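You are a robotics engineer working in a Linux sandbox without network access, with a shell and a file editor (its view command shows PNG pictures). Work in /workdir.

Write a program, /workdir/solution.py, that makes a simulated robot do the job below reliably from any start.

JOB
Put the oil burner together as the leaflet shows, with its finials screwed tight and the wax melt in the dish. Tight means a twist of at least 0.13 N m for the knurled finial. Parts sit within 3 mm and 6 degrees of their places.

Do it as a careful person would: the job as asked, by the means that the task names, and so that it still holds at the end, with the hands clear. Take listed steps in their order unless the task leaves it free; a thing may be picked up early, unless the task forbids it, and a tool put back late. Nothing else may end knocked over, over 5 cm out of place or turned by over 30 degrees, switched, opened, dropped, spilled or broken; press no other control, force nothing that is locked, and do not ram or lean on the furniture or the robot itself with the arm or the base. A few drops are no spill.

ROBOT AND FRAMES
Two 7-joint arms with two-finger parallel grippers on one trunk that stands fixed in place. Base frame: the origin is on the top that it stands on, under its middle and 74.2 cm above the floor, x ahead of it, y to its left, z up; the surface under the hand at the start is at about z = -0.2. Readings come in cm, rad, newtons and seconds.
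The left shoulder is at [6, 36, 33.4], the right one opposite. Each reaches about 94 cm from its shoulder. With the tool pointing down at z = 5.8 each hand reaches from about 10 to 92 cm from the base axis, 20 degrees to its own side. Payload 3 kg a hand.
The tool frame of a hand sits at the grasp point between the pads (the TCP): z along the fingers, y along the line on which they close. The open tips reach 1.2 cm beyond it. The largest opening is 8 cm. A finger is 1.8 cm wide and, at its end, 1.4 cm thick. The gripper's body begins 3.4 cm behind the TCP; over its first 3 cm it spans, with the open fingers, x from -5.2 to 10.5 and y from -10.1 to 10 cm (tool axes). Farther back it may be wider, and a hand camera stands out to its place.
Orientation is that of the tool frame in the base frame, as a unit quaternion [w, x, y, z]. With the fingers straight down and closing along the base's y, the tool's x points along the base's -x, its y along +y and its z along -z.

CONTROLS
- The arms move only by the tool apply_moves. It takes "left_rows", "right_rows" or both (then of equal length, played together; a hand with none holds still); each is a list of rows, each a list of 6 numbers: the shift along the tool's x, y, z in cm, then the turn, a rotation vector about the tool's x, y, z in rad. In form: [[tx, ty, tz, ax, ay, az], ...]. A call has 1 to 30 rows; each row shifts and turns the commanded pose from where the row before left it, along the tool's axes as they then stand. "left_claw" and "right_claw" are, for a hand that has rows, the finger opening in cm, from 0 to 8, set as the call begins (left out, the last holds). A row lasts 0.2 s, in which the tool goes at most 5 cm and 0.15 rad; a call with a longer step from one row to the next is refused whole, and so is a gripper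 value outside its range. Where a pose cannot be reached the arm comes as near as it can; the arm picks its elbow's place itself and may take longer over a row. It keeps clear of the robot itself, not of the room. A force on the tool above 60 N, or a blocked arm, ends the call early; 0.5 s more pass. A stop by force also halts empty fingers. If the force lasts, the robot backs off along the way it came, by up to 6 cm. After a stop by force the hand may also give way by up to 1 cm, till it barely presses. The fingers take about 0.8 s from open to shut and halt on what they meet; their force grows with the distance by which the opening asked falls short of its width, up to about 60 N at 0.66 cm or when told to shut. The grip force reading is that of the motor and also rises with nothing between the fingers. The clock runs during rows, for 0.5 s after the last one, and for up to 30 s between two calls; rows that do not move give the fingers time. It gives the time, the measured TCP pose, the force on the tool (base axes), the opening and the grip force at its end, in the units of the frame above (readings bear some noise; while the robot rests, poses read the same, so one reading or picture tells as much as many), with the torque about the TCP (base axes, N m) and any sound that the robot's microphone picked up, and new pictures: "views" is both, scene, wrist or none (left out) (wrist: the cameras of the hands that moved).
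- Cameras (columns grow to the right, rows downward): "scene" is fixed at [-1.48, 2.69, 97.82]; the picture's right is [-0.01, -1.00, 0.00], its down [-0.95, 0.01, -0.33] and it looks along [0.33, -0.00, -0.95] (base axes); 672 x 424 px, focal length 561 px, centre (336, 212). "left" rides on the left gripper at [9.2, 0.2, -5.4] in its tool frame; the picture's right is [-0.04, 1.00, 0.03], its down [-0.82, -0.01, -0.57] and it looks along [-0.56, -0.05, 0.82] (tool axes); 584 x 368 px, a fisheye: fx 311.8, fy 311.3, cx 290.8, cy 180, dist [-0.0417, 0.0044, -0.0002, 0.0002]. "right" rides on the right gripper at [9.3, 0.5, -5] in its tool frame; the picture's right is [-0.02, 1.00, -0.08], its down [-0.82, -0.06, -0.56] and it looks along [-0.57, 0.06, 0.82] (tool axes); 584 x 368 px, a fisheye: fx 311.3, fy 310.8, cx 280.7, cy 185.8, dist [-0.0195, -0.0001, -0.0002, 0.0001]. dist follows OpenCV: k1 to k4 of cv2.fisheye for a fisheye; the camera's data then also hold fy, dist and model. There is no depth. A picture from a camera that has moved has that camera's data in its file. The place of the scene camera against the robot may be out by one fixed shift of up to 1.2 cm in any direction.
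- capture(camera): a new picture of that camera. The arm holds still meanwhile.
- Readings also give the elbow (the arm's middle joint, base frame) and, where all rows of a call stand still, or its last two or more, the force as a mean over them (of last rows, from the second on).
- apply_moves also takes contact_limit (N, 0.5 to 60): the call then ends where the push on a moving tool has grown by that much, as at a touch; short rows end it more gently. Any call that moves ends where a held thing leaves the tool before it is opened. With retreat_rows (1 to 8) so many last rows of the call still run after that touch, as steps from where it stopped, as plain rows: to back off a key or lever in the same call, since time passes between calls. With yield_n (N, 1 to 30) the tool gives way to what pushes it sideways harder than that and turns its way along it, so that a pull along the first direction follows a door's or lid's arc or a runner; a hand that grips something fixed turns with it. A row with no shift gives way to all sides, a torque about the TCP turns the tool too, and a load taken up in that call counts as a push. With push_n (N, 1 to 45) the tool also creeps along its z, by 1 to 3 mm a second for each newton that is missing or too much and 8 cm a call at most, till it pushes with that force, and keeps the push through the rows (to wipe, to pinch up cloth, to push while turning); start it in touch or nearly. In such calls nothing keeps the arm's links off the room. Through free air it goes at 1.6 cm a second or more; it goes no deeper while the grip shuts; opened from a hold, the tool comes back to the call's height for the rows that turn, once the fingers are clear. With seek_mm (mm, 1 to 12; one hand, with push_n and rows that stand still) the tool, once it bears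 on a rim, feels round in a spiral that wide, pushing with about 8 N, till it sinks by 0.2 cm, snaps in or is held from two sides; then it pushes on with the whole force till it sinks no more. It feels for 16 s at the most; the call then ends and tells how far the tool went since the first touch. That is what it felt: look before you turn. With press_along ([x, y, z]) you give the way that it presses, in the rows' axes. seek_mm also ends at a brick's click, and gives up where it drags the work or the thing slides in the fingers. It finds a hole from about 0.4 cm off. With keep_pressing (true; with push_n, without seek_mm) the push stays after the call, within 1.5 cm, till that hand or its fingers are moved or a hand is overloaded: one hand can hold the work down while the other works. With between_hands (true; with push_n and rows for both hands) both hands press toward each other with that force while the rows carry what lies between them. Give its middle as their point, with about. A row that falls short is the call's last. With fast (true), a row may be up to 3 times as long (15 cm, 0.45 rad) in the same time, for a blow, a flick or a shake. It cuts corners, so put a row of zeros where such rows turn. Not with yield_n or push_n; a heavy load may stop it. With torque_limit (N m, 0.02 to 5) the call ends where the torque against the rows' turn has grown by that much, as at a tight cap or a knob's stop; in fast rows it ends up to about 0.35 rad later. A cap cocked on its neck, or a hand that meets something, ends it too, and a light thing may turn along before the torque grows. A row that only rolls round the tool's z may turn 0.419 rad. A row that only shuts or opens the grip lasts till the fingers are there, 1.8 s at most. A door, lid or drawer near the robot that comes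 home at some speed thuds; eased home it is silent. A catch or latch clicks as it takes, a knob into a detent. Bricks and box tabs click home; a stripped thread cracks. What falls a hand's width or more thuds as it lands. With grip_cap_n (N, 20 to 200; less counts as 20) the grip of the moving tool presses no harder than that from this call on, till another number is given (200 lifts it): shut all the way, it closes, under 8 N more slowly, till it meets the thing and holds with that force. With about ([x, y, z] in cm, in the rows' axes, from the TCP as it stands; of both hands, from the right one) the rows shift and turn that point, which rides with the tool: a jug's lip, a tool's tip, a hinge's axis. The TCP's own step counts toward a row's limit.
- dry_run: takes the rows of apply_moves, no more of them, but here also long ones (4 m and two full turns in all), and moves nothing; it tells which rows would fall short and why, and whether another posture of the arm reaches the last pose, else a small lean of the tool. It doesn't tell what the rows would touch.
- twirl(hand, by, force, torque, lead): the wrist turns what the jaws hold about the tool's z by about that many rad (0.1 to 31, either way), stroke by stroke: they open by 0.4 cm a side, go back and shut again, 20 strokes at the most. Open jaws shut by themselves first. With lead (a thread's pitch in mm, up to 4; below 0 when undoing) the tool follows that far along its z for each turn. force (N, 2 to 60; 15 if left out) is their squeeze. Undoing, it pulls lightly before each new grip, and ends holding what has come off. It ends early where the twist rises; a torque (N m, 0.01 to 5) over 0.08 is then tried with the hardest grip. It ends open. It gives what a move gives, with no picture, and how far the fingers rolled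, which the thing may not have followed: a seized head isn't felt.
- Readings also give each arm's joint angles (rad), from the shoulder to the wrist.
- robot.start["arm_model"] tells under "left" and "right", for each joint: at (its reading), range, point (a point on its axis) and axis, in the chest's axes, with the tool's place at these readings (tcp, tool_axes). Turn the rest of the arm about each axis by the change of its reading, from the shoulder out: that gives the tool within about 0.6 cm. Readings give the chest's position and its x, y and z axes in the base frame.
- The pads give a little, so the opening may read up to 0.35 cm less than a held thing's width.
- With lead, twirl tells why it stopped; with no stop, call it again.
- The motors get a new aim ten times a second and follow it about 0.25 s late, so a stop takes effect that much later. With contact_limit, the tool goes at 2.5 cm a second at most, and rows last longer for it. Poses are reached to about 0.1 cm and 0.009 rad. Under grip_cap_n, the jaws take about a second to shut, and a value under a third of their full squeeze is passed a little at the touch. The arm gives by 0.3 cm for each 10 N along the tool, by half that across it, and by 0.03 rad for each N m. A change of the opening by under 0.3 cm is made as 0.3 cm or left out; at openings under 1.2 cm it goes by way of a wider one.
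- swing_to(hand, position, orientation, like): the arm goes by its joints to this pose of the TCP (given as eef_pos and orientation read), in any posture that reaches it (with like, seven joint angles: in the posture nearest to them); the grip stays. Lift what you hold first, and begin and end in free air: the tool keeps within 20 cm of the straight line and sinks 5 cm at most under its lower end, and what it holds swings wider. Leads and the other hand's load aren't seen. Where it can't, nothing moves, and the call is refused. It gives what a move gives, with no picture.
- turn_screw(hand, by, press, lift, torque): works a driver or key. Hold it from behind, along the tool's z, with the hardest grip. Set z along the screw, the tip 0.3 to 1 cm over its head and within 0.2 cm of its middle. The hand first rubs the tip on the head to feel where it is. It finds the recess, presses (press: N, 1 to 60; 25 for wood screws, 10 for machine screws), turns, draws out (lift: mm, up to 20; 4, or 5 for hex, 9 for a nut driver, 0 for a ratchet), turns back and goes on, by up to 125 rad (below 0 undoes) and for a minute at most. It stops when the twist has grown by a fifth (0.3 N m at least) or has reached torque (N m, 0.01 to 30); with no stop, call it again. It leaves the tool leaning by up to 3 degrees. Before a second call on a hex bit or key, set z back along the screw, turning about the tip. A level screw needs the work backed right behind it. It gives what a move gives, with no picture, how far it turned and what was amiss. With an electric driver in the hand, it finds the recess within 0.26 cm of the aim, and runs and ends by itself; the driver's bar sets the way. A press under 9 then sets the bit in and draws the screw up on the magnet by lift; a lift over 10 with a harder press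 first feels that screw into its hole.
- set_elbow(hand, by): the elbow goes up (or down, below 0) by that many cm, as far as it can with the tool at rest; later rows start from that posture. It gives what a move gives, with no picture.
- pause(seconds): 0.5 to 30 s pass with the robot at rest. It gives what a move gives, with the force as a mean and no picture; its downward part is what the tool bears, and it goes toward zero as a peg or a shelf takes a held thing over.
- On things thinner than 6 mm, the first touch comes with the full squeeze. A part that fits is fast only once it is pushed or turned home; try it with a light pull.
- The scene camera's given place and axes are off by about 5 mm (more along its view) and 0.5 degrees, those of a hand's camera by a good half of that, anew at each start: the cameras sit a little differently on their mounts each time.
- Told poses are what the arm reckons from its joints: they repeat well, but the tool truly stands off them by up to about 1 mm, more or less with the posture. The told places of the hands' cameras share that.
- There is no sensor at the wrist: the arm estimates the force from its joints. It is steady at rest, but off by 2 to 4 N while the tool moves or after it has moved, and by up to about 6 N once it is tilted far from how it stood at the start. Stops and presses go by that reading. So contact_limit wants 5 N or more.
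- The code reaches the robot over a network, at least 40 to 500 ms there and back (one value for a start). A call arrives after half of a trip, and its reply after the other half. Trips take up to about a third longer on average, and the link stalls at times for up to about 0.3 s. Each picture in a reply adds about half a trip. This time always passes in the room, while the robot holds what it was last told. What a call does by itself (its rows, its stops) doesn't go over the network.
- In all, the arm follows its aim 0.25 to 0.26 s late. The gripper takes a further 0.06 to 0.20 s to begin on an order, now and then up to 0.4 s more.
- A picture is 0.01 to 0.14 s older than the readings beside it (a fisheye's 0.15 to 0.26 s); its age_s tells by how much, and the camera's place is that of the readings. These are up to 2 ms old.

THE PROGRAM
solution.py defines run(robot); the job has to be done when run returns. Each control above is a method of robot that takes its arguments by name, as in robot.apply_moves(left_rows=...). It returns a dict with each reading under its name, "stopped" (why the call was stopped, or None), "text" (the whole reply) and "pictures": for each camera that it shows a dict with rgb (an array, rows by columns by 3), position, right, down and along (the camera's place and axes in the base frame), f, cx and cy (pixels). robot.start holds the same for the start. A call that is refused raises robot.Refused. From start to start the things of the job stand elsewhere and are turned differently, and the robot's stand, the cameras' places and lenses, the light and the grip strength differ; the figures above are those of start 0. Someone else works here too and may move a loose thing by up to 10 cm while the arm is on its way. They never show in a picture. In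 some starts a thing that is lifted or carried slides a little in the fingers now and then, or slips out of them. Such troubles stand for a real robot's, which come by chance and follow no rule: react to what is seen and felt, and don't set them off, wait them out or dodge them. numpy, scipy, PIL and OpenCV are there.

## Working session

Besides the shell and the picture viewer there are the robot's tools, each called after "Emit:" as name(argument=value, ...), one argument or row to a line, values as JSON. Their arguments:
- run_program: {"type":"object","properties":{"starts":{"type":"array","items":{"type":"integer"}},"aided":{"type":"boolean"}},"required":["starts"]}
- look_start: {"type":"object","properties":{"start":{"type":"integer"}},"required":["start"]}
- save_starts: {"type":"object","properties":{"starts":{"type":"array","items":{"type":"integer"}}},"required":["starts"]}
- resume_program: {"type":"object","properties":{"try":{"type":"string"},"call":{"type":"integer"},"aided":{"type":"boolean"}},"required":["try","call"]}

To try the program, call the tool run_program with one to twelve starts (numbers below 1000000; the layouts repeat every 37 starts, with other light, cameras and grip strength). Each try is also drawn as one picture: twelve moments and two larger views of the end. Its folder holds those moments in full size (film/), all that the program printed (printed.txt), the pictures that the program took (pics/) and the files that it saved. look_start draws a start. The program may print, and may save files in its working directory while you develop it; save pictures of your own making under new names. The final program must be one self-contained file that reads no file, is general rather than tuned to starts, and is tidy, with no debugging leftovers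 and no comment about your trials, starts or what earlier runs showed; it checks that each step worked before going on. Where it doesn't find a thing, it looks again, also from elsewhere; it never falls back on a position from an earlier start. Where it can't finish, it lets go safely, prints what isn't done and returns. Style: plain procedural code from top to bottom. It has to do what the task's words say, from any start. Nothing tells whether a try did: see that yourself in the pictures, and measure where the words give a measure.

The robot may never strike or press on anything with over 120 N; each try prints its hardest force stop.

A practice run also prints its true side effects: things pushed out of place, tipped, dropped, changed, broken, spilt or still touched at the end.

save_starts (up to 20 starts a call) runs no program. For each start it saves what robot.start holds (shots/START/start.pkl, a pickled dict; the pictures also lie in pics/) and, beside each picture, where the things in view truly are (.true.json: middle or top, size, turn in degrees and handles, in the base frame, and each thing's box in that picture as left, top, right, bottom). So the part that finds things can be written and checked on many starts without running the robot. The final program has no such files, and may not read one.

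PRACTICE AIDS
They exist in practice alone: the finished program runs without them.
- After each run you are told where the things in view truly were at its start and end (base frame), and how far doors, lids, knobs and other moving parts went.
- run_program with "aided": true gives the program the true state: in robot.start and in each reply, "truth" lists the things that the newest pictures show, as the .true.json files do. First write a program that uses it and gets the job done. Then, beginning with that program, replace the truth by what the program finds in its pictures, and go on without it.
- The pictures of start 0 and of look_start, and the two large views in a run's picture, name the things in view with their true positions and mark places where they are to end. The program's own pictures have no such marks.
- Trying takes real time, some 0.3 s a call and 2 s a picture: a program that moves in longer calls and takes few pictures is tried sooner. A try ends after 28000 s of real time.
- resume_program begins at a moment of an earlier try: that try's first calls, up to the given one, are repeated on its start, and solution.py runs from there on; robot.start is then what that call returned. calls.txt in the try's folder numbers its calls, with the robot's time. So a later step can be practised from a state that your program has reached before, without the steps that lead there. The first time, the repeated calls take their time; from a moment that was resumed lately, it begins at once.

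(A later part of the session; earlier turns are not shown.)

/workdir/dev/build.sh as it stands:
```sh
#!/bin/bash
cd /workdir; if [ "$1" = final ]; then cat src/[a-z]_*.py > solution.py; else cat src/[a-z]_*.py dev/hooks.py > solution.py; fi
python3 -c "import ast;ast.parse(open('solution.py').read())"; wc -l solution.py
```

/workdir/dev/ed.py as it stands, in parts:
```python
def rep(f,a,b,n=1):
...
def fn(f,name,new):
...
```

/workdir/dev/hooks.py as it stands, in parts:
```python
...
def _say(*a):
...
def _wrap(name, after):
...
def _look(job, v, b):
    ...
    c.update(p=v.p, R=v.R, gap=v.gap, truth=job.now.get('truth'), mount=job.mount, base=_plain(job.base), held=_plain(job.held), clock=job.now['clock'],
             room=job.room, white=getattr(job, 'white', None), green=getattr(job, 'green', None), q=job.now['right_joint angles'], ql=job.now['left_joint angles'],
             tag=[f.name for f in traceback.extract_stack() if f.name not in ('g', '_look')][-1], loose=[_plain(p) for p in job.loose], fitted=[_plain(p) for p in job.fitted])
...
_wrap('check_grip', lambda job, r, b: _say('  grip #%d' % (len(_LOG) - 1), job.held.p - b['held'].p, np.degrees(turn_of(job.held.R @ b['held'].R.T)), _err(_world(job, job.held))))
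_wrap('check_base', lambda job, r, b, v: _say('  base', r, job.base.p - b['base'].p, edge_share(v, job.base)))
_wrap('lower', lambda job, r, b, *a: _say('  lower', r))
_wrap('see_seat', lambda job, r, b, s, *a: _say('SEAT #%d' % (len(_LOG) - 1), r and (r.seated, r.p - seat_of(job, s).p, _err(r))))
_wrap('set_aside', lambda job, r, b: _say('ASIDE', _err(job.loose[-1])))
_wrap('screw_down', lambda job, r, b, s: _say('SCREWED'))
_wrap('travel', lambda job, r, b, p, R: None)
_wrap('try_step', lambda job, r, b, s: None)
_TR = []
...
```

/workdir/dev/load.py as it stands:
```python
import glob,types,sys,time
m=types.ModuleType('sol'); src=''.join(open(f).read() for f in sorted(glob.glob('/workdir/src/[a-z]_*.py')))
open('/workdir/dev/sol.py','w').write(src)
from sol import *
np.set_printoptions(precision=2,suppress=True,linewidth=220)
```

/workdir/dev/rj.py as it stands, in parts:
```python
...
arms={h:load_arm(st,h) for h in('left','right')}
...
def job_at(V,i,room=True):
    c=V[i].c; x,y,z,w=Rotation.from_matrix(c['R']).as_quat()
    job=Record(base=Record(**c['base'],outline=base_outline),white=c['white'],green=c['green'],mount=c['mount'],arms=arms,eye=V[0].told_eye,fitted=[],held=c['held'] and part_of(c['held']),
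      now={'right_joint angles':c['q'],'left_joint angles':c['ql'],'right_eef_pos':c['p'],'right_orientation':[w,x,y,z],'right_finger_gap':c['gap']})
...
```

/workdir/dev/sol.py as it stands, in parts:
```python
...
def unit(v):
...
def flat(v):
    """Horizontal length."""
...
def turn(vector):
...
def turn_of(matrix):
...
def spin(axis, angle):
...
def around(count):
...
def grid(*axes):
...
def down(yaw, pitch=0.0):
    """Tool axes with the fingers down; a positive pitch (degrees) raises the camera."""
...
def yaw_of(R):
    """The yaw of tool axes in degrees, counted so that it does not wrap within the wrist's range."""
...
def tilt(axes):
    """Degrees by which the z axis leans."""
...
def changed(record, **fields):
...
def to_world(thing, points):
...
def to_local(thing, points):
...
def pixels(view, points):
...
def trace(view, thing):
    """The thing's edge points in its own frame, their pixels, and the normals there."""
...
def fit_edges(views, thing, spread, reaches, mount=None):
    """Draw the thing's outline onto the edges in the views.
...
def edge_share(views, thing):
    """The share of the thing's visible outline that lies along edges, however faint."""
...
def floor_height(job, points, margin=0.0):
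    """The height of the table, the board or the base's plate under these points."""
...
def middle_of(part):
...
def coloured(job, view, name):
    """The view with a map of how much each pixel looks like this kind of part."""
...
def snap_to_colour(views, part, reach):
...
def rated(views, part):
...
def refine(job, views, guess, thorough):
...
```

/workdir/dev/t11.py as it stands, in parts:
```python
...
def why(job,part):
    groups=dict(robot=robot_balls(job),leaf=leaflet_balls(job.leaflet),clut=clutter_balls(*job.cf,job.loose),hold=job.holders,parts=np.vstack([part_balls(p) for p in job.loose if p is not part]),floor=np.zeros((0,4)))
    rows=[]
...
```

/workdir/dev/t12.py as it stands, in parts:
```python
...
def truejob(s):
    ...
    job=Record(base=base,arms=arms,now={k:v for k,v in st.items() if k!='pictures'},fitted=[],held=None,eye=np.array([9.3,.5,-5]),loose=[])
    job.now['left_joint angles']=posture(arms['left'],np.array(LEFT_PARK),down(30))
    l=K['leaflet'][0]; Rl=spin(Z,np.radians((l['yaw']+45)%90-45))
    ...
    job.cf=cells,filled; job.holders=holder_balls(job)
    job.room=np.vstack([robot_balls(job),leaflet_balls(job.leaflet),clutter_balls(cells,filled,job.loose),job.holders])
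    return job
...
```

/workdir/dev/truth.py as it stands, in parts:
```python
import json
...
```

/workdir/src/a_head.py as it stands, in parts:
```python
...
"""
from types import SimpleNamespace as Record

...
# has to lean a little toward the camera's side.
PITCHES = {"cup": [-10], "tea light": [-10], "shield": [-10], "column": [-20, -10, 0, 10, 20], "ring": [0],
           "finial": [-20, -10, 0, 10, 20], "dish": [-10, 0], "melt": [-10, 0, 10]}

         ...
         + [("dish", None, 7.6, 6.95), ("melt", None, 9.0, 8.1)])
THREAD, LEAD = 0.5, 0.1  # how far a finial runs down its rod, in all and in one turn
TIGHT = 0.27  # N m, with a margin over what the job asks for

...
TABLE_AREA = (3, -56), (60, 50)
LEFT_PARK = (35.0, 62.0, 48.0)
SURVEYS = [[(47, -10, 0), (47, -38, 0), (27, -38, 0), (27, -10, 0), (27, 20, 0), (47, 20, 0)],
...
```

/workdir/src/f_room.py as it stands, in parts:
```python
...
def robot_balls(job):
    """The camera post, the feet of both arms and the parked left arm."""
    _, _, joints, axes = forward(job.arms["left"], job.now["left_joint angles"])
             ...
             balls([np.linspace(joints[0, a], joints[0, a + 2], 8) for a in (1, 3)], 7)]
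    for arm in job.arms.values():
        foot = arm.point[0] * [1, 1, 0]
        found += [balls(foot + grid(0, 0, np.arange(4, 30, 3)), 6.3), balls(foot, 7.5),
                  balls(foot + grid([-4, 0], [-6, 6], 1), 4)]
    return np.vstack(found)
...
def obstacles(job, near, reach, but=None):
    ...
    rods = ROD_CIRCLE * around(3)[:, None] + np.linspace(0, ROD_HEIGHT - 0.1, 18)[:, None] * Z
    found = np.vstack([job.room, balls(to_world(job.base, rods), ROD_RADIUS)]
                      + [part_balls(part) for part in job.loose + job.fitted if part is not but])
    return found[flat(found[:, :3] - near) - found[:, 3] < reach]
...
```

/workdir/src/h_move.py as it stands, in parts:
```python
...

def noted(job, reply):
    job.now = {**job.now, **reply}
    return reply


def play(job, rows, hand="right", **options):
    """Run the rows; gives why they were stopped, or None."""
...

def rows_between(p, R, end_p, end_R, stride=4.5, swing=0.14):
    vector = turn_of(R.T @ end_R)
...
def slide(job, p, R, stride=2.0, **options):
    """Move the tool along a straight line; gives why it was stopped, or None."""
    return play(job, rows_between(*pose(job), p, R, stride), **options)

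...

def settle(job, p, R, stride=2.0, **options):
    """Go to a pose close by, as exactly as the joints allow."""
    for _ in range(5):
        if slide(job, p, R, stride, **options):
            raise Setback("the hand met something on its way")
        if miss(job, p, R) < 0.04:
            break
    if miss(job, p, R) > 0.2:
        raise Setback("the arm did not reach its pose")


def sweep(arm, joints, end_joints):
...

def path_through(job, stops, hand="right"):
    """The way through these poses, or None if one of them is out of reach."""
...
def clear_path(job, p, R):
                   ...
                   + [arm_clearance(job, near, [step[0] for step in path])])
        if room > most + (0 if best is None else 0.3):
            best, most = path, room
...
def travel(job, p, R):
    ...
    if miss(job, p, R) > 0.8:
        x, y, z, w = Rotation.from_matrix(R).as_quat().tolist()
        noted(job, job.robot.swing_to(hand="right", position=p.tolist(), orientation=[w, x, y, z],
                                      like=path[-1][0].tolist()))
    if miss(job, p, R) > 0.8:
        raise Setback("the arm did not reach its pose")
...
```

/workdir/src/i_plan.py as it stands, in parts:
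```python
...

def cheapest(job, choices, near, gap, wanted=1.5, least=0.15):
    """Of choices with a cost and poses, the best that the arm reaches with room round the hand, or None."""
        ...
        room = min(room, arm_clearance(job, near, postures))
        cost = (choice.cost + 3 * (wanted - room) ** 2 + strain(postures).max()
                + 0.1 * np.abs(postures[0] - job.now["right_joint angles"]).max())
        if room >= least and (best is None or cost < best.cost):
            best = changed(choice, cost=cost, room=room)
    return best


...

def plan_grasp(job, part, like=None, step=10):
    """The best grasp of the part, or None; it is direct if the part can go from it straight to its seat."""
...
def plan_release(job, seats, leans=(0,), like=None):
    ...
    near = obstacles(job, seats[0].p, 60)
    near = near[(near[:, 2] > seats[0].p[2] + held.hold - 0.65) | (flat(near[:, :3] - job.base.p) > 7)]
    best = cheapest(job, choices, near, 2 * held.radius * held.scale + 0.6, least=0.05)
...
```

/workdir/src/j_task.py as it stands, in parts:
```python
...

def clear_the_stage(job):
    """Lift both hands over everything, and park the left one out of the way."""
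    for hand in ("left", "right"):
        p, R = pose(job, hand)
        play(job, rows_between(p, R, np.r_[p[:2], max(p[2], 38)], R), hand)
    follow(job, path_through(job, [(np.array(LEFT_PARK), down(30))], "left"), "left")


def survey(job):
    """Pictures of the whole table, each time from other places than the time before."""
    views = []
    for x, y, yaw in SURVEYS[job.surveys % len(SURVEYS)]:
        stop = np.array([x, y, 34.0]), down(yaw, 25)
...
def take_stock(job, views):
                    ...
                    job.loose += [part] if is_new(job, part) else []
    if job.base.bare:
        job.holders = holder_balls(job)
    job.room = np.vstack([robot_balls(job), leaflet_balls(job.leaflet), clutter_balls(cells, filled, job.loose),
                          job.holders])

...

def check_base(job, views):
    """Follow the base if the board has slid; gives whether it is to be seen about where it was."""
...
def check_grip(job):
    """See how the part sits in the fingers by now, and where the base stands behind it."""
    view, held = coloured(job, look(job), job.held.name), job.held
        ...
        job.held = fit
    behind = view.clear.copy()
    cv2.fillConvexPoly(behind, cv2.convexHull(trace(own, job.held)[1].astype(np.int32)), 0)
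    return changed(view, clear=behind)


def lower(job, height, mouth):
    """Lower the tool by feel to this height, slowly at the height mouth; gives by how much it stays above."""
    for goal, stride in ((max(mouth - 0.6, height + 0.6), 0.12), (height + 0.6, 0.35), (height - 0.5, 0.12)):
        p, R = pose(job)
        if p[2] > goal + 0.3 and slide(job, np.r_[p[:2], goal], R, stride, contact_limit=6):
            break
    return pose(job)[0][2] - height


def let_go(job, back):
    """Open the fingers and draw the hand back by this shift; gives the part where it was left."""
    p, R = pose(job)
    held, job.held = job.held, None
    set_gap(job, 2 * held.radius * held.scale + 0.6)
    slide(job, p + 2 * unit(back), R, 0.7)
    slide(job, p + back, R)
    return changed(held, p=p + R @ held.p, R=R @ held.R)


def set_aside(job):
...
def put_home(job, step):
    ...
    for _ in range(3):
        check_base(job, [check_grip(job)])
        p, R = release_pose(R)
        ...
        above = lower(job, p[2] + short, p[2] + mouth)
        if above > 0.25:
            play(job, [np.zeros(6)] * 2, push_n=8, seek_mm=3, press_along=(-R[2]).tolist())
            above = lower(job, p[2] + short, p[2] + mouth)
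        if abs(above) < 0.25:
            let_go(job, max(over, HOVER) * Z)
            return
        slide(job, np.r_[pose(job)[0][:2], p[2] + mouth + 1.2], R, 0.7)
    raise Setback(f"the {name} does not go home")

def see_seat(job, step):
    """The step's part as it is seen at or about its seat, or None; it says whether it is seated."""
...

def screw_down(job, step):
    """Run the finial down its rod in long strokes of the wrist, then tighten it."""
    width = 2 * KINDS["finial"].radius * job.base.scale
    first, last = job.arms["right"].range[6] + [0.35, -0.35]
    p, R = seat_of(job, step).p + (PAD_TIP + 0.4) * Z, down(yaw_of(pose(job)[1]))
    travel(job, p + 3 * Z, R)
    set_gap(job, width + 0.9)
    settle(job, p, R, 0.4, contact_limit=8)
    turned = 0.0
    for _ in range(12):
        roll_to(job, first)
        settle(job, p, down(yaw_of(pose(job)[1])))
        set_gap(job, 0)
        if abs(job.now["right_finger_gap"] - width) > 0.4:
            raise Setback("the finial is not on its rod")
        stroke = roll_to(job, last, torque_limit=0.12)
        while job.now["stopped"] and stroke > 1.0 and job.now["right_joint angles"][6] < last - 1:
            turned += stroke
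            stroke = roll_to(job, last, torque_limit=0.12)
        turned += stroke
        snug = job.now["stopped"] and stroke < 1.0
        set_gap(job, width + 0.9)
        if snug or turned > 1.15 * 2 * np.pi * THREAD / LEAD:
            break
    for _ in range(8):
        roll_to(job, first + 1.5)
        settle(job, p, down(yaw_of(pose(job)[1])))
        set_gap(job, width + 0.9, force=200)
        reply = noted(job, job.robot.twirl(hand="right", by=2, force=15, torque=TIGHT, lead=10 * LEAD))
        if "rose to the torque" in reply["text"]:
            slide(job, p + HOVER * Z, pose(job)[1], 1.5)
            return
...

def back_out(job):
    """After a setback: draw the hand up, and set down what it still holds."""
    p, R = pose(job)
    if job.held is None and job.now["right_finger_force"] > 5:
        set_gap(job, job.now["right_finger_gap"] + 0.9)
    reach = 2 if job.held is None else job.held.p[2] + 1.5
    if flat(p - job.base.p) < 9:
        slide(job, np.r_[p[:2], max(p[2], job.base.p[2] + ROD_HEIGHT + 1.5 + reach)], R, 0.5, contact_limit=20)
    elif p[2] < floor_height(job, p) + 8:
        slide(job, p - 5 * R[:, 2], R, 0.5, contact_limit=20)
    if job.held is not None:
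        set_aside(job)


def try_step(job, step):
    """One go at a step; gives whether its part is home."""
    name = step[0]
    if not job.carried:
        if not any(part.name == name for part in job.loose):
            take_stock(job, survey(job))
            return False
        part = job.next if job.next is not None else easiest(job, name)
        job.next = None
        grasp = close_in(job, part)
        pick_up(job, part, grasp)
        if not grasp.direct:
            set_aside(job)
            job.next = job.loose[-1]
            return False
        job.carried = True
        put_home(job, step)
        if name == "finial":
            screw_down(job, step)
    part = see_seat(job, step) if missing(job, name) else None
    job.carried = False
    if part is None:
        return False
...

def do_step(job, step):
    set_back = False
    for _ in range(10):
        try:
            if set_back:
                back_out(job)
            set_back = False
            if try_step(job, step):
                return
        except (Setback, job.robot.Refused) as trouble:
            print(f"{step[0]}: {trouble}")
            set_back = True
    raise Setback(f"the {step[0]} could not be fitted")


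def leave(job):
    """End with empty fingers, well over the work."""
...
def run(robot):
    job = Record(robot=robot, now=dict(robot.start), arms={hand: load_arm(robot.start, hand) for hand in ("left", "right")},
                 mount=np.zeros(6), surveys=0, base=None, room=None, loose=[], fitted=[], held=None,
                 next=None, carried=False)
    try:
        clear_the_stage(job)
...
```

```bash
cd /workdir/dev; cp -r ../src /tmp/src_bak1; cat > x.py <<'E'
from ed import *
rep('a_head.py','LEFT_PARK = (35.0, 62.0, 48.0)','LEFT_PARK = [0.44, -0.3, -1.15, 2.1, -0.28, 1.2, 0.0]  # joint angles')
rep('a_head.py','from types import','from contextlib import suppress\nfrom types import')
rep('a_head.py','"column": [-20, -10, 0, 10, 20], "ring": [0],\n           "finial": [-20, -10, 0, 10, 20],','"column": range(-30, 31, 5), "ring": [0],\n           "finial": range(-20, 21, 5),')
fn('h_move.py','noted','''
def noted(job, reply):
    job.now = {**job.now, **reply}
    job.aim = pose(job)
    return reply
''')
fn('h_move.py','play','''
def play(job, rows, **options):
    """Run the rows; gives why they were stopped, or None."""
    for first in range(0, len(rows), 30):
        batch = np.array(rows[first:first + 30], float)
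        p, R = job.aim
        for row in batch:
            p, R = p + R @ row[:3], R @ turn(row[3:])
        stopped = noted(job, job.robot.apply_moves(right_rows=batch.tolist(), **options))["stopped"]
        if not stopped and miss(job, p, R) < 0.25:
            # Rows count from the commanded pose, round which the measured one scatters from move to move.
            (now_p, now_R), share = pose(job), 0.3 * batch.any()
            job.aim = p + share * (now_p - p), R @ turn(share * turn_of(R.T @ now_R))
        if job.held is not None and ("left the tool" in str(stopped) or not holds(job, job.held)):
            name, job.held = job.held.name, None
            raise Setback(f"the {name} slipped out of the fingers")
        if stopped:
            return stopped
    return None


def falls_short(job, rows):
    return "fall short" in job.robot.dry_run(right_rows=np.array(rows[:30]).tolist())["text"]


def swing(job, hand, p, R, joints):
    x, y, z, w = Rotation.from_matrix(R).as_quat().tolist()
    noted(job, job.robot.swing_to(hand=hand, position=p.tolist(), orientation=[w, x, y, z], like=joints))
''')
fn('h_move.py','rows_between','''
def rows_through(poses, stride=4.5):
    """Rows along straight lines from each of these poses to the next."""
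    rows = []
    for (p, R), (end_p, end_R) in zip(poses, poses[1:]):
        vector = turn_of(R.T @ end_R)
        count = int(max(np.linalg.norm(end_p - p) / stride, np.linalg.norm(vector) / 0.14)) + 1
        rows += [np.r_[(end_p - p) @ R @ turn(vector * i / count), vector] / count for i in range(count)]
    return rows
''')
rep('h_move.py','rows_between(*pose(job), p, R, stride)','rows_through([job.aim, (p, R)], stride)')
fn('h_move.py','settle','''
def settle(job, p, R, stride=2.0, **options):
    """Go to a pose close by, as exactly as the joints allow."""
    for _ in range(3):
        stopped = slide(job, p, R, stride, **options)
        if miss(job, p, R) < 0.1:
            return
        stride = min(stride, 0.15)
    if miss(job, p, R) > 0.25:
        raise Setback("the hand met something on its way" if stopped else "the arm did not reach its pose")
''')
fn('h_move.py','path_through','''
def path_through(job, stops):
    """The way through these poses, or None if one of them is out of reach. Steep legs of it are straight."""
    arm, joints, path = job.arms["right"], job.now["right_joint angles"], []
    here_p, here_R = pose(job)
    unrolled = posture(arm, here_p, here_R @ spin(Z, -joints[6]))
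    if unrolled is not None:
        joints = np.r_[unrolled[:6], unrolled[6] + joints[6]]
    for p, R in stops:
        end_joints = posture(arm, p, R)
        if end_joints is None:
            return None
        if flat(p - here_p) < abs(p[2] - here_p[2]) and np.linalg.norm(R - here_R) < 0.2:
            path += list(zip(np.linspace(joints, end_joints, 6), np.linspace(here_p, p, 6), [R] * 6))[1:-1]
        else:
            path += sweep(arm, joints, end_joints)
        path.append((end_joints, p, R))
        joints, here_p, here_R = path[-1]
    return path
''')
fn('h_move.py','follow','''
def rows_along(job, path):
    return rows_through([job.aim] + [(p, R) for _, p, R in path])


def follow(job, path):
    if play(job, rows_along(job, path)):
        raise Setback("the arm was stopped on its way")
''')
rep('h_move.py','''        if room > most + (0 if best is None else 0.3):''','''        if room > most and falls_short(job, rows_along(job, path)):
            room = min(room - 2, 0.6)
        if room > most + (0 if best is None else 0.3):''')
rep('h_move.py','''        x, y, z, w = Rotation.from_matrix(R).as_quat().tolist()
        noted(job, job.robot.swing_to(hand="right", position=p.tolist(), orientation=[w, x, y, z],
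                                      like=path[-1][0].tolist()))
''','''        swing(job, "right", p, R, path[-1][0].tolist())
''')
rep('f_room.py','''        found += [balls(foot + grid(0, 0, np.arange(4, 30, 3)), 6.3), balls(foot, 7.5),
                  balls(foot + grid([-4, 0], [-6, 6], 1), 4)]''','''        found += [balls(foot + grid(0, 0, np.arange(9, 30, 3)), 8.2), balls(foot + grid(0, 0, [0, 3, 6]), girth)]''')
rep('f_room.py','''    for arm in job.arms.values():
        foot = arm.point[0] * [1, 1, 0]''','''    for hand, girth in (("left", 10.8), ("right", 9.3)):
        foot = job.arms[hand].point[0] * [1, 1, 0]''')
rep('f_room.py','"""The camera post, the feet of both arms and the parked left arm."""','"""The camera post, the parked left arm and the feet of both arms, as wide as the controller takes them."""')
rep('f_room.py','''    found = np.vstack([job.room, balls(to_world(job.base, rods), ROD_RADIUS)]
''','''    found = np.vstack([job.room, balls(to_world(job.base, rods), ROD_RADIUS),
                       balls(to_world(job.base, job.holders), 0.3)]
''')
rep('i_plan.py','''        cost = (choice.cost + 3 * (wanted - room) ** 2 + strain(postures).max()
''','''        cost = (choice.cost + 3 * (wanted - room) ** 2 + strain(postures).max() + 4 * failures(job, *choice.poses[0])
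''')
rep('i_plan.py','''            best = changed(choice, cost=cost, room=room)
    return best''','''            best = changed(choice, cost=cost, room=room)
            job.chosen = best.poses[0]
    return best''')
rep('i_plan.py','def cheapest(','''def failures(job, p, R):
    """How often a pose like this one has led to a setback in the present step."""
    return sum(np.linalg.norm(p - place) < 2.5 and np.linalg.norm(R - axes) < 0.7 for place, axes in job.failed)


def cheapest(''')
rep('i_plan.py','seats[0].p[2] + held.hold - 0.65','seats[0].p[2] + held.hold - 0.6')
fn('j_task.py','clear_the_stage','''
def clear_the_stage(job):
    """Lift both hands over everything, and park the left arm out of the way."""
    (park_p,), (park_R,) = forward(job.arms["left"], LEFT_PARK)[:2]
    p, R = pose(job, "left")
    rows = rows_through([(p, R), (np.r_[p[:2], 38], R), (park_p, park_R)])
    noted(job, job.robot.apply_moves(left_rows=np.array(rows).tolist()))
    with suppress(job.robot.Refused):
        swing(job, "left", park_p, park_R, LEFT_PARK)
    p, R = pose(job)
    slide(job, np.r_[p[:2], 38], R)
''')
rep('j_task.py','''    if job.base.bare:
        job.holders = holder_balls(job)
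    job.room = np.vstack([robot_balls(job), leaflet_balls(job.leaflet), clutter_balls(cells, filled, job.loose),
                          job.holders])''','''    if job.base.bare:
        job.holders = find_holders(job)
    job.room = np.vstack([robot_balls(job), leaflet_balls(job.leaflet), clutter_balls(cells, filled, job.loose)])''')
fn('j_task.py','holder_balls','''
def find_holders(job):
    """Points, in the frame of the burner's base, on the rails under the ring and on the pegs by the columns."""
    points = [np.zeros((0, 3))]
    for part in job.loose:
        if part.name == "ring":
            points.append(part.p + grid(np.linspace(-4.5, 4.5, 19), [-3, 3], -0.4).reshape(-1, 3) @ job.base.R.T)
        if part.name == "column":
            points.append(part.p + 1.7 * around(12) + 0.2 * Z)
    return to_local(job.base, np.vstack(points))


def past(view, parts):
    """The view without the pixels that these parts cover."""
    clear = view.clear.copy()
    for part in parts:
        cv2.fillConvexPoly(clear, cv2.convexHull(trace(view, part)[1].astype(np.int32)), 0)
    return changed(view, clear=clear)
''')
fn('j_task.py','check_base','''
def follow_base(job, views):
    """Move the base, and all that is on the board, to where these views show it."""
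    views, old = [past(view, job.fitted) for view in views], job.base
    span, fits = (0, -0.5, 0.5, -1, 1), []
    for shift in grid(span, span, 0).reshape(-1, 3):
        fit, _ = fit_edges(views, changed(old, p=old.p + shift), [0.1, 0.1, 0, 0, 0, 0.01, 0], (7, 4, 2, 2))
        fits.append(changed(fit, edges=edge_share(views, fit) - 0.12 * flat(fit.p - old.p)))
        if fits[0].edges > 0.8:
            break
    base = max(fits, key=lambda fit: fit.edges)
    if base.edges > 0.45:
        on_board = [part for part in job.loose if part.p[2] > old.p[2] - (PLATE_THICK + 0.3) * old.scale]
        for part in job.fitted + on_board:
            part.p = to_world(base, to_local(old, part.p))
        job.base = base
''')
fn('j_task.py','pick_up','''
def draw_back(job):
    """Take the hand out of the work: straight up over the burner, elsewhere back along its fingers."""
    p, R = job.aim
    if flat(p - job.base.p) < 7:
        hangs = 2 if job.held is None else job.held.p[2] + 1.5
        goal = np.r_[p[:2], max(p[2], to_world(job.base, ROD_HEIGHT * Z)[2] + 1.5 + hangs)]
        return slide(job, goal, R, 0.5, contact_limit=20)
    return slide(job, p - 5 * R[:, 2], R) if p[2] < floor_height(job, p) + 9 else None


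def pick_up(job, part, grasp):
    p, R = grasp.poses[0]
    if falls_short(job, rows_through([job.aim, (p, R)], 2)):
        raise Setback(f"the arm does not reach the {part.name} this way")
    settle(job, p - (part.height - part.hold + 1) * R[:, 2], R, 0.5, contact_limit=8)
    settle(job, p, R, 0.25, contact_limit=8)
    held = in_hand(part, *pose(job))
    set_gap(job, 0)
    if not holds(job, part):
        raise Setback(f"the fingers missed the {part.name}")
    job.loose = [other for other in job.loose if other is not part]
    job.held = changed(held, p=held.p - to_world(held, held.hold * Z) * Y)
    if slide(job, p + 1.5 * Z, R, 0.5, contact_limit=15) or draw_back(job):
        raise Setback(f"the {part.name} does not come free")
''')
rep('j_task.py','''    behind = view.clear.copy()
    cv2.fillConvexPoly(behind, cv2.convexHull(trace(own, job.held)[1].astype(np.int32)), 0)
    return changed(view, clear=behind)''','''    return past(view, [in_world(job.held, view.p, view.R)])''')
rep('j_task.py','"""See how the part sits in the fingers by now, and where the base stands behind it."""','"""See how the part sits in the fingers by now; gives the view past it."""')
rep('i_plan.py','def plan_grasp(','''def in_world(held, p, R):
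    return changed(held, p=p + R @ held.p, R=R @ held.R)


def plan_grasp(''')
fn('j_task.py','lower','''
def lower(job, height, mouth):
    """Lower the tool by feel to this height, slowly at the height mouth; gives by how much it stays above.

    A part that only rubs is sent on for as long as it gets any farther.
    """
    above = pose(job)[0][2] - height
    for limit in (6, 7, 8, 9, 10):
        for goal, stride in ((max(mouth - 0.6, height + 0.6), 0.12), (height + 0.6, 0.3), (height - 0.5, 0.12)):
            p, R = job.aim
            if p[2] > goal + 0.3 and slide(job, np.r_[p[:2], goal], R, stride, contact_limit=limit):
                break
        before, above = above, pose(job)[0][2] - height
        if above < HOME_WITHIN or above > before - 0.15:
            break
    return above
''')
fn('j_task.py','let_go','''
def let_go(job, back):
    """Open the fingers and draw the hand back by this shift; gives the part where it was left."""
    p, R = job.aim
    held, job.held = job.held, None
    set_gap(job, 2 * held.radius * held.scale + 0.6)
    slide(job, p + 2 * unit(back), R, 0.7)
    slide(job, p + back, R)
    return in_world(held, p, R)
''')
rep('j_task.py','check_base(job, [check_grip(job)])','follow_base(job, [check_grip(job)])')
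rep('j_task.py','''        if above > 0.25:
            play(''','''        if above > max(HOME_WITHIN, mouth - short - 0.3):
            play(''')
rep('j_task.py','if abs(above) < 0.25:','if abs(above) < HOME_WITHIN:')
rep('j_task.py','np.r_[pose(job)[0][:2], p[2] + mouth + 1.2], R, 0.7)','np.r_[job.aim[0][:2], p[2] + mouth + 1.2], R, 0.7)')
rep('a_head.py','THREAD, LEAD =','HOME_WITHIN = 0.25\nTHREAD, LEAD =')
rep('a_head.py','TIGHT = 0.27  # N m, with a margin over what the job asks for','TWISTS = (0.27, 0.27, 0.27, 0.22, 0.22, 0.18)  # N m, all over what the job asks for; the later ones for pads that slip')
fn('j_task.py','see_seat','''
def see_seat(job, step, proud=0.0):
    """The step's part as it is seen at or about its seat, or None. Seated, it stands at most this proud of home."""
    views = []
    for again in range(3):
        seat = seat_of(job, step)
        view = None if again else look(job)
        if again or np.linalg.norm(pixels(view, middle_of(seat)) - view.centre) > 100 or view.eye[2] > 32:
            yaw = yaw_of(pose(job)[1])
            travel(job, *plan_look(job, middle_of(seat), line_of_sight(yaw + (60 if yaw < 100 else -120), 30)))
            view = look(job)
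        views.append(coloured(job, view, seat.name))
        follow_base(job, views)
        seat = seat_of(job, step)
        guess = changed(seat, p=seat.p + 0.7 * proud * Z)
        fit = rated(views, fit_edges(views, guess, [0.06, 0.06, 0.3] + [0.03] * 3 + [0], (5, 3, 2, 2))[0])
        off = middle_of(fit) - middle_of(seat)
        if fit.edges > 0.4 and np.linalg.norm(off - np.clip(off[2], 0, proud) * Z) < HOME_WITHIN and tilt(fit.R) < 5:
            return changed(seat, seated=True, seen=fit)
    guesses = [snap_to_colour(views, changed(seat, p=seat.p + up * Z), 1.5) for up in (0, 0.5, 1.0)]
    fit = max((refine(job, views, guess, True) for guess in guesses), key=lambda fit: fit.rating)
    return changed(fit, seated=False) if fit.rating > SURE else None
''')
fn('j_task.py','screw_down','''
def screw_down(job, step):
    """Run the finial down its rod in long strokes of the wrist with a light grip, then tighten it."""
    width = 2 * KINDS["finial"].radius * job.base.scale
    first, last = job.arms["right"].range[6] + [0.35, -0.35]
    p, R = seat_of(job, step).p + (PAD_TIP + 0.4) * Z, down(yaw_of(pose(job)[1]))
    travel(job, p + 3 * Z, R)
    set_gap(job, width + 0.9)
    settle(job, p, R, 0.4, contact_limit=8)
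    turned = 0.0
    for _ in range(12):
        roll_to(job, first)
        settle(job, p, down(yaw_of(pose(job)[1])))
        set_gap(job, 0, force=20)
        if abs(job.now["right_finger_gap"] - width) > 0.4:
            raise Setback("the finial is not on its rod")
        stroke = roll_to(job, last, torque_limit=0.35)
        turned += stroke
        set_gap(job, width + 0.9)
        if stroke < 1 or turned > 1.1 * 2 * np.pi * THREAD * job.base.scale / LEAD:
            break
    for twist in TWISTS:
        roll_to(job, first + 1.5)
        settle(job, p, down(yaw_of(pose(job)[1])))
        set_gap(job, width + 0.9, force=200)
        reply = noted(job, job.robot.twirl(hand="right", by=2, force=15, torque=twist, lead=10 * LEAD))
        if "rose to the torque" in reply["text"]:
            slide(job, p + HOVER * Z, job.aim[1], 1.5)
            return
    raise Setback("the finial does not come tight")
''')
fn('j_task.py','back_out','''
def back_out(job):
    """After a setback: draw the hand back, and set down what it still holds."""
    if job.held is None and job.now["right_finger_force"] > 5:
        set_gap(job, job.now["right_finger_gap"] + 0.9)
    draw_back(job)
    if job.held is not None:
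        set_aside(job)


def fetch(job, name):
    """Take a part of this kind; gives whether the hand now holds it in a way that suits its seat."""
    if not any(part.name == name for part in job.loose):
        take_stock(job, survey(job))
        return False
    part, job.next = job.next or easiest(job, name), None
    grasp = close_in(job, part)
    pick_up(job, part, grasp)
    if not grasp.direct:
        set_aside(job)
        job.next = job.loose[-1]
    return grasp.direct
''')
fn('j_task.py','try_step','''
def try_step(job, step):
    """One go at a step; gives whether its part is home."""
    name = step[0]
    if not job.carried:
        job.carried = fetch(job, name)
        if not job.carried:
            return False
        put_home(job, step)
    part = see_seat(job, step, THREAD * (name == "finial")) if missing(job, name) else None
    if name == "finial" and part is not None and part.seated:
        screw_down(job, step)
        part = see_seat(job, step)
        if part is None or not part.seated:
            raise Setback("the finial is not down on the ring")
    job.carried = False
    if part is None:
        return False
    (job.fitted if part.seated else job.loose).append(part)
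    job.next = None if part.seated else part
    return part.seated
''')
fn('j_task.py','do_step','''
def do_step(job, step):
    job.failed, set_back = [], False
    for _ in range(12):
        try:
            if set_back:
                back_out(job)
            set_back = False
            if try_step(job, step):
                return
        except (Setback, job.robot.Refused) as trouble:
            print(f"{step[0]}: {trouble}")
            job.failed.append(job.chosen)
            set_back = True
    raise Setback(f"the {step[0]} could not be fitted")
''')
rep('j_task.py','''    job = Record(robot=robot, now=dict(robot.start), arms={hand: load_arm(robot.start, hand) for hand in ("left", "right")},
                 mount=np.zeros(6), surveys=0, base=None, room=None, loose=[], fitted=[], held=None,
                 next=None, carried=False)
''','''    job = Record(robot=robot, now={}, arms={hand: load_arm(robot.start, hand) for hand in ("left", "right")},
                 mount=np.zeros(6), surveys=0, base=None, room=None, loose=[], fitted=[], held=None,
                 next=None, carried=False, failed=[])
    noted(job, robot.start)
''')
E
python3 x.py && sed -i "s/_wrap('check_base', lambda job, r, b, v: _say('  base', r, job.base.p - b\['base'\].p, edge_share(v, job.base)))/_wrap('follow_base', lambda job, r, b, v: _say('  base', job.base is not b['base'], job.base.p - b['base'].p, edge_share([past(x, job.fitted) for x in v], job.base)))/; s/r and (r.seated, r.p - seat_of(job, s).p, _err(r))/r and (r.seated, getattr(r,'seen',r).p - seat_of(job, s).p, _err(getattr(r,'seen',r)))/" hooks.py && python3 - <<'E'
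s=open('/workdir/dev/hooks.py').read()
s=s.replace("_wrap('travel',","_wrap('falls_short', lambda job, r, b, rows: r and _say('  SHORT', job.robot.dry_run(right_rows=np.array(rows[:30]).tolist())['text'][20:170]))\n_wrap('travel',")
s=s.replace("_wrap('try_step',","_wrap('back_out', lambda job, r, b: None)\n_wrap('try_step',")
open('/workdir/dev/hooks.py','w').write(s)
for f in ('t10.py','t11.py','t12.py','rj.py'):
    s=open('/workdir/dev/'+f).read()
    s=s.replace("posture(arms['left'],np.array(LEFT_PARK),down(30))","LEFT_PARK; job.failed=[]").replace("holder_balls(job)","find_holders(job)").replace("job.loose),job.holders])","job.loose)])").replace("hold=job.holders","hold=balls(to_world(job.base,job.holders),.3)")
    s=s.replace("job=Record(base=Record(**c['base']","job=Record(failed=[],holders=c.get('holders'),aim=(c['p'],c['R']),base=Record(**c['base']")
    open('/workdir/dev/'+f,'w').write(s)
s=open('/workdir/dev/hooks.py').read().replace("room=job.room,","room=job.room, holders=getattr(job,'holders',None),"); open('/workdir/dev/hooks.py','w').write(s)
E
rm -f /tmp/job*.pkl; (python3 t12.py $(seq 0 2 36) > /tmp/a.txt & python3 t12.py $(seq 1 2 36) > /tmp/b.txt; wait); cat /tmp/a.txt /tmp/b.txt | cut -c1-260
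```

```text
1 NONE dish [ 17.7  -46.5   -0.59]
    n 54
     (20, 50, {'robot': 0.6, 'clut': -0.9})
     (30, 50, {'robot': -1.1, 'clut': -0.1})
     (20, 40, {'robot': -0.1, 'clut': -1.2})
     (10, 40, {'clut': -1.6})
1 n12: | cup[  8. -16.] r1.5 p30->[39. -5.] | tea light[ 23. -30.] r0.2 p30->[39. -5.]
3 n12: | finial[ 22. -28.] r1.5 p30->[ 44. -18.] | melt[ 54. -18.] r1.2 p-20->[39. -7.]
5 n12: | tea light[ 13. -18.] r1.5 p30->[ 44. -27.] | ring[35. 17.] r0.5 p0 | dish[ 20. -39.] r1.5 p40->[ 39. -21.]
7 n12: | cup[10.  0.] r1.1 p-30->[ 35. -14.]
9 n12: | cup[ 15. -19.] r1.5 p30->[42. -9.] | ring[40. 15.] r0.3 p0
11 n12: | shield[ 21. -17.] r1.5 p20->[41. -6.]
13 n12: | cup[ 8. -4.] r1.0 p50->[28. -7.] | finial[ 14. -20.] r1.5 p30->[41. -9.] | dish[ 23. -33.] r1.5 p30->[ 42. -11.]
15 NONE dish [ 16.7 -46.4  -0.5]
    n 46
     (20, 50, {'robot': -0.4, 'clut': -0.8})
     (20, 40, {'robot': -1.2, 'clut': -1.1})
     (10, 40, {'robot': 0.6, 'clut': -1.6})
     (10, 50, {'robot': 1.1, 'clut': -1.6})
15 n12: | cup[ 27. -28.] r1.5 p20->[ 42. -11.] | tea light[ 14. -20.] r1.5 p30->[ 42. -11.] | ring[39. 10.] r0.5 p0
17 n12: | finial[ 18. -22.] r1.5 p30->[35. -2.]
19 n12: | dish[ 24. -46.] r1.5 p40->[ 42. -29.]
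21 n12: | tea light[ 19. -20.] r1.5 p30->[ 37. -20.]
23 n12: | tea light[10. -2.] r0.9 p40->[28. -6.] | melt[ 22. -31.] r1.5 p30->[37. -6.]
25 n12: | tea light[10.  3.] r0.6 p-30->[36. -2.] | shield[ 13. -17.] r1.5 p30->[24. -4.] | finial[ 17. -24.] r1.4 p30->[36. -3.] | melt[ 26. -26.] r1.5 p20->[39. -6.]
27 n12: | finial[ 11. -22.] r1.5 p40->[38. -8.]
29 n12: | dish[ 18. -32.] r1.5 p50->[ 32. -10.]
31 n11: | shield[ 28. -38.] r1.5 p30->[ 42. -19.] | ring[37. 20.] r0.4 p0
33 n12: | tea light[ 28. -31.] r1.5 p20->[ 43. -13.] | finial[ 20. -37.] r1.5 p40->[ 40. -19.]
35 skip 'leaflet'Traceback (most recent call last):
  File "/workdir/dev/t12.py", line 2, in <module>
    from t11 import *
  File "/workdir/dev/t11.py", line 1, in <module>
    from t10 import *
  File "/workdir/dev/t10.py", line 2, in <module>
    from t5 import *
  File "/workdir/dev/t5.py", line 1, in <module>
    from prep import *
  File "/workdir/dev/prep.py", line 1, in <module>
    from load import *
  File "/workdir/dev/load.py", line 5, in <module>
    np.set_printoptions(precision=2,suppress=True,linewidth=220)
    ^^
NameError: name 'np' is not defined
```

```bash
cd /workdir/dev; python3 - <<'E'
s=open('load.py').read().replace("open('/workdir/dev/sol.py','w').write(src)","if open('/workdir/dev/sol.py').read()!=src: open('/workdir/dev/sol.py','w').write(src)")
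open('load.py','w').write(s)
E
python3 t12.py $(seq 0 2 36) 2>&1 | cut -c1-200 | grep -A5 "NONE\|BAD\|!!\|rel \|column"; python3 -m pyflakes sol.py 2>&1 | head; ./build.sh
```

```text
python3.13: No module named pyflakes
1595 solution.py
```

```bash
cd /workdir/dev; python3 t12.py 0 4 10 16 20 28 32 2>&1 | cut -c1-200; ./build.sh
```

```text
0 n12: | finial[  9. -22.] r1.5 p40->[39. -6.]
4 n12: | finial[ 52. -14.] r0.2 p-20 | dish[ 19. -32.] r1.4 p40->[39. -9.]
10 n12: | cup[15.  7.] r1.5 p0->[37.  7.] | tea light[ 20. -18.] r1.5 p20->[38.  7.] | melt[ 24. -35.] r1.5 p30->[35. -8.]
16 n11: | melt[ 30. -46.] r1.5 p30->[40. -6.]
20 n12:
28 n12: | cup[12.  3.] r0.3 p-10 | tea light[ 18. -19.] r1.5 p20->[36.  6.] | ring[31. 22.] r0.4 p0
32 n12: | melt[ 15. -21.] r1.5 p30->[38. -5.]
1595 solution.py
```

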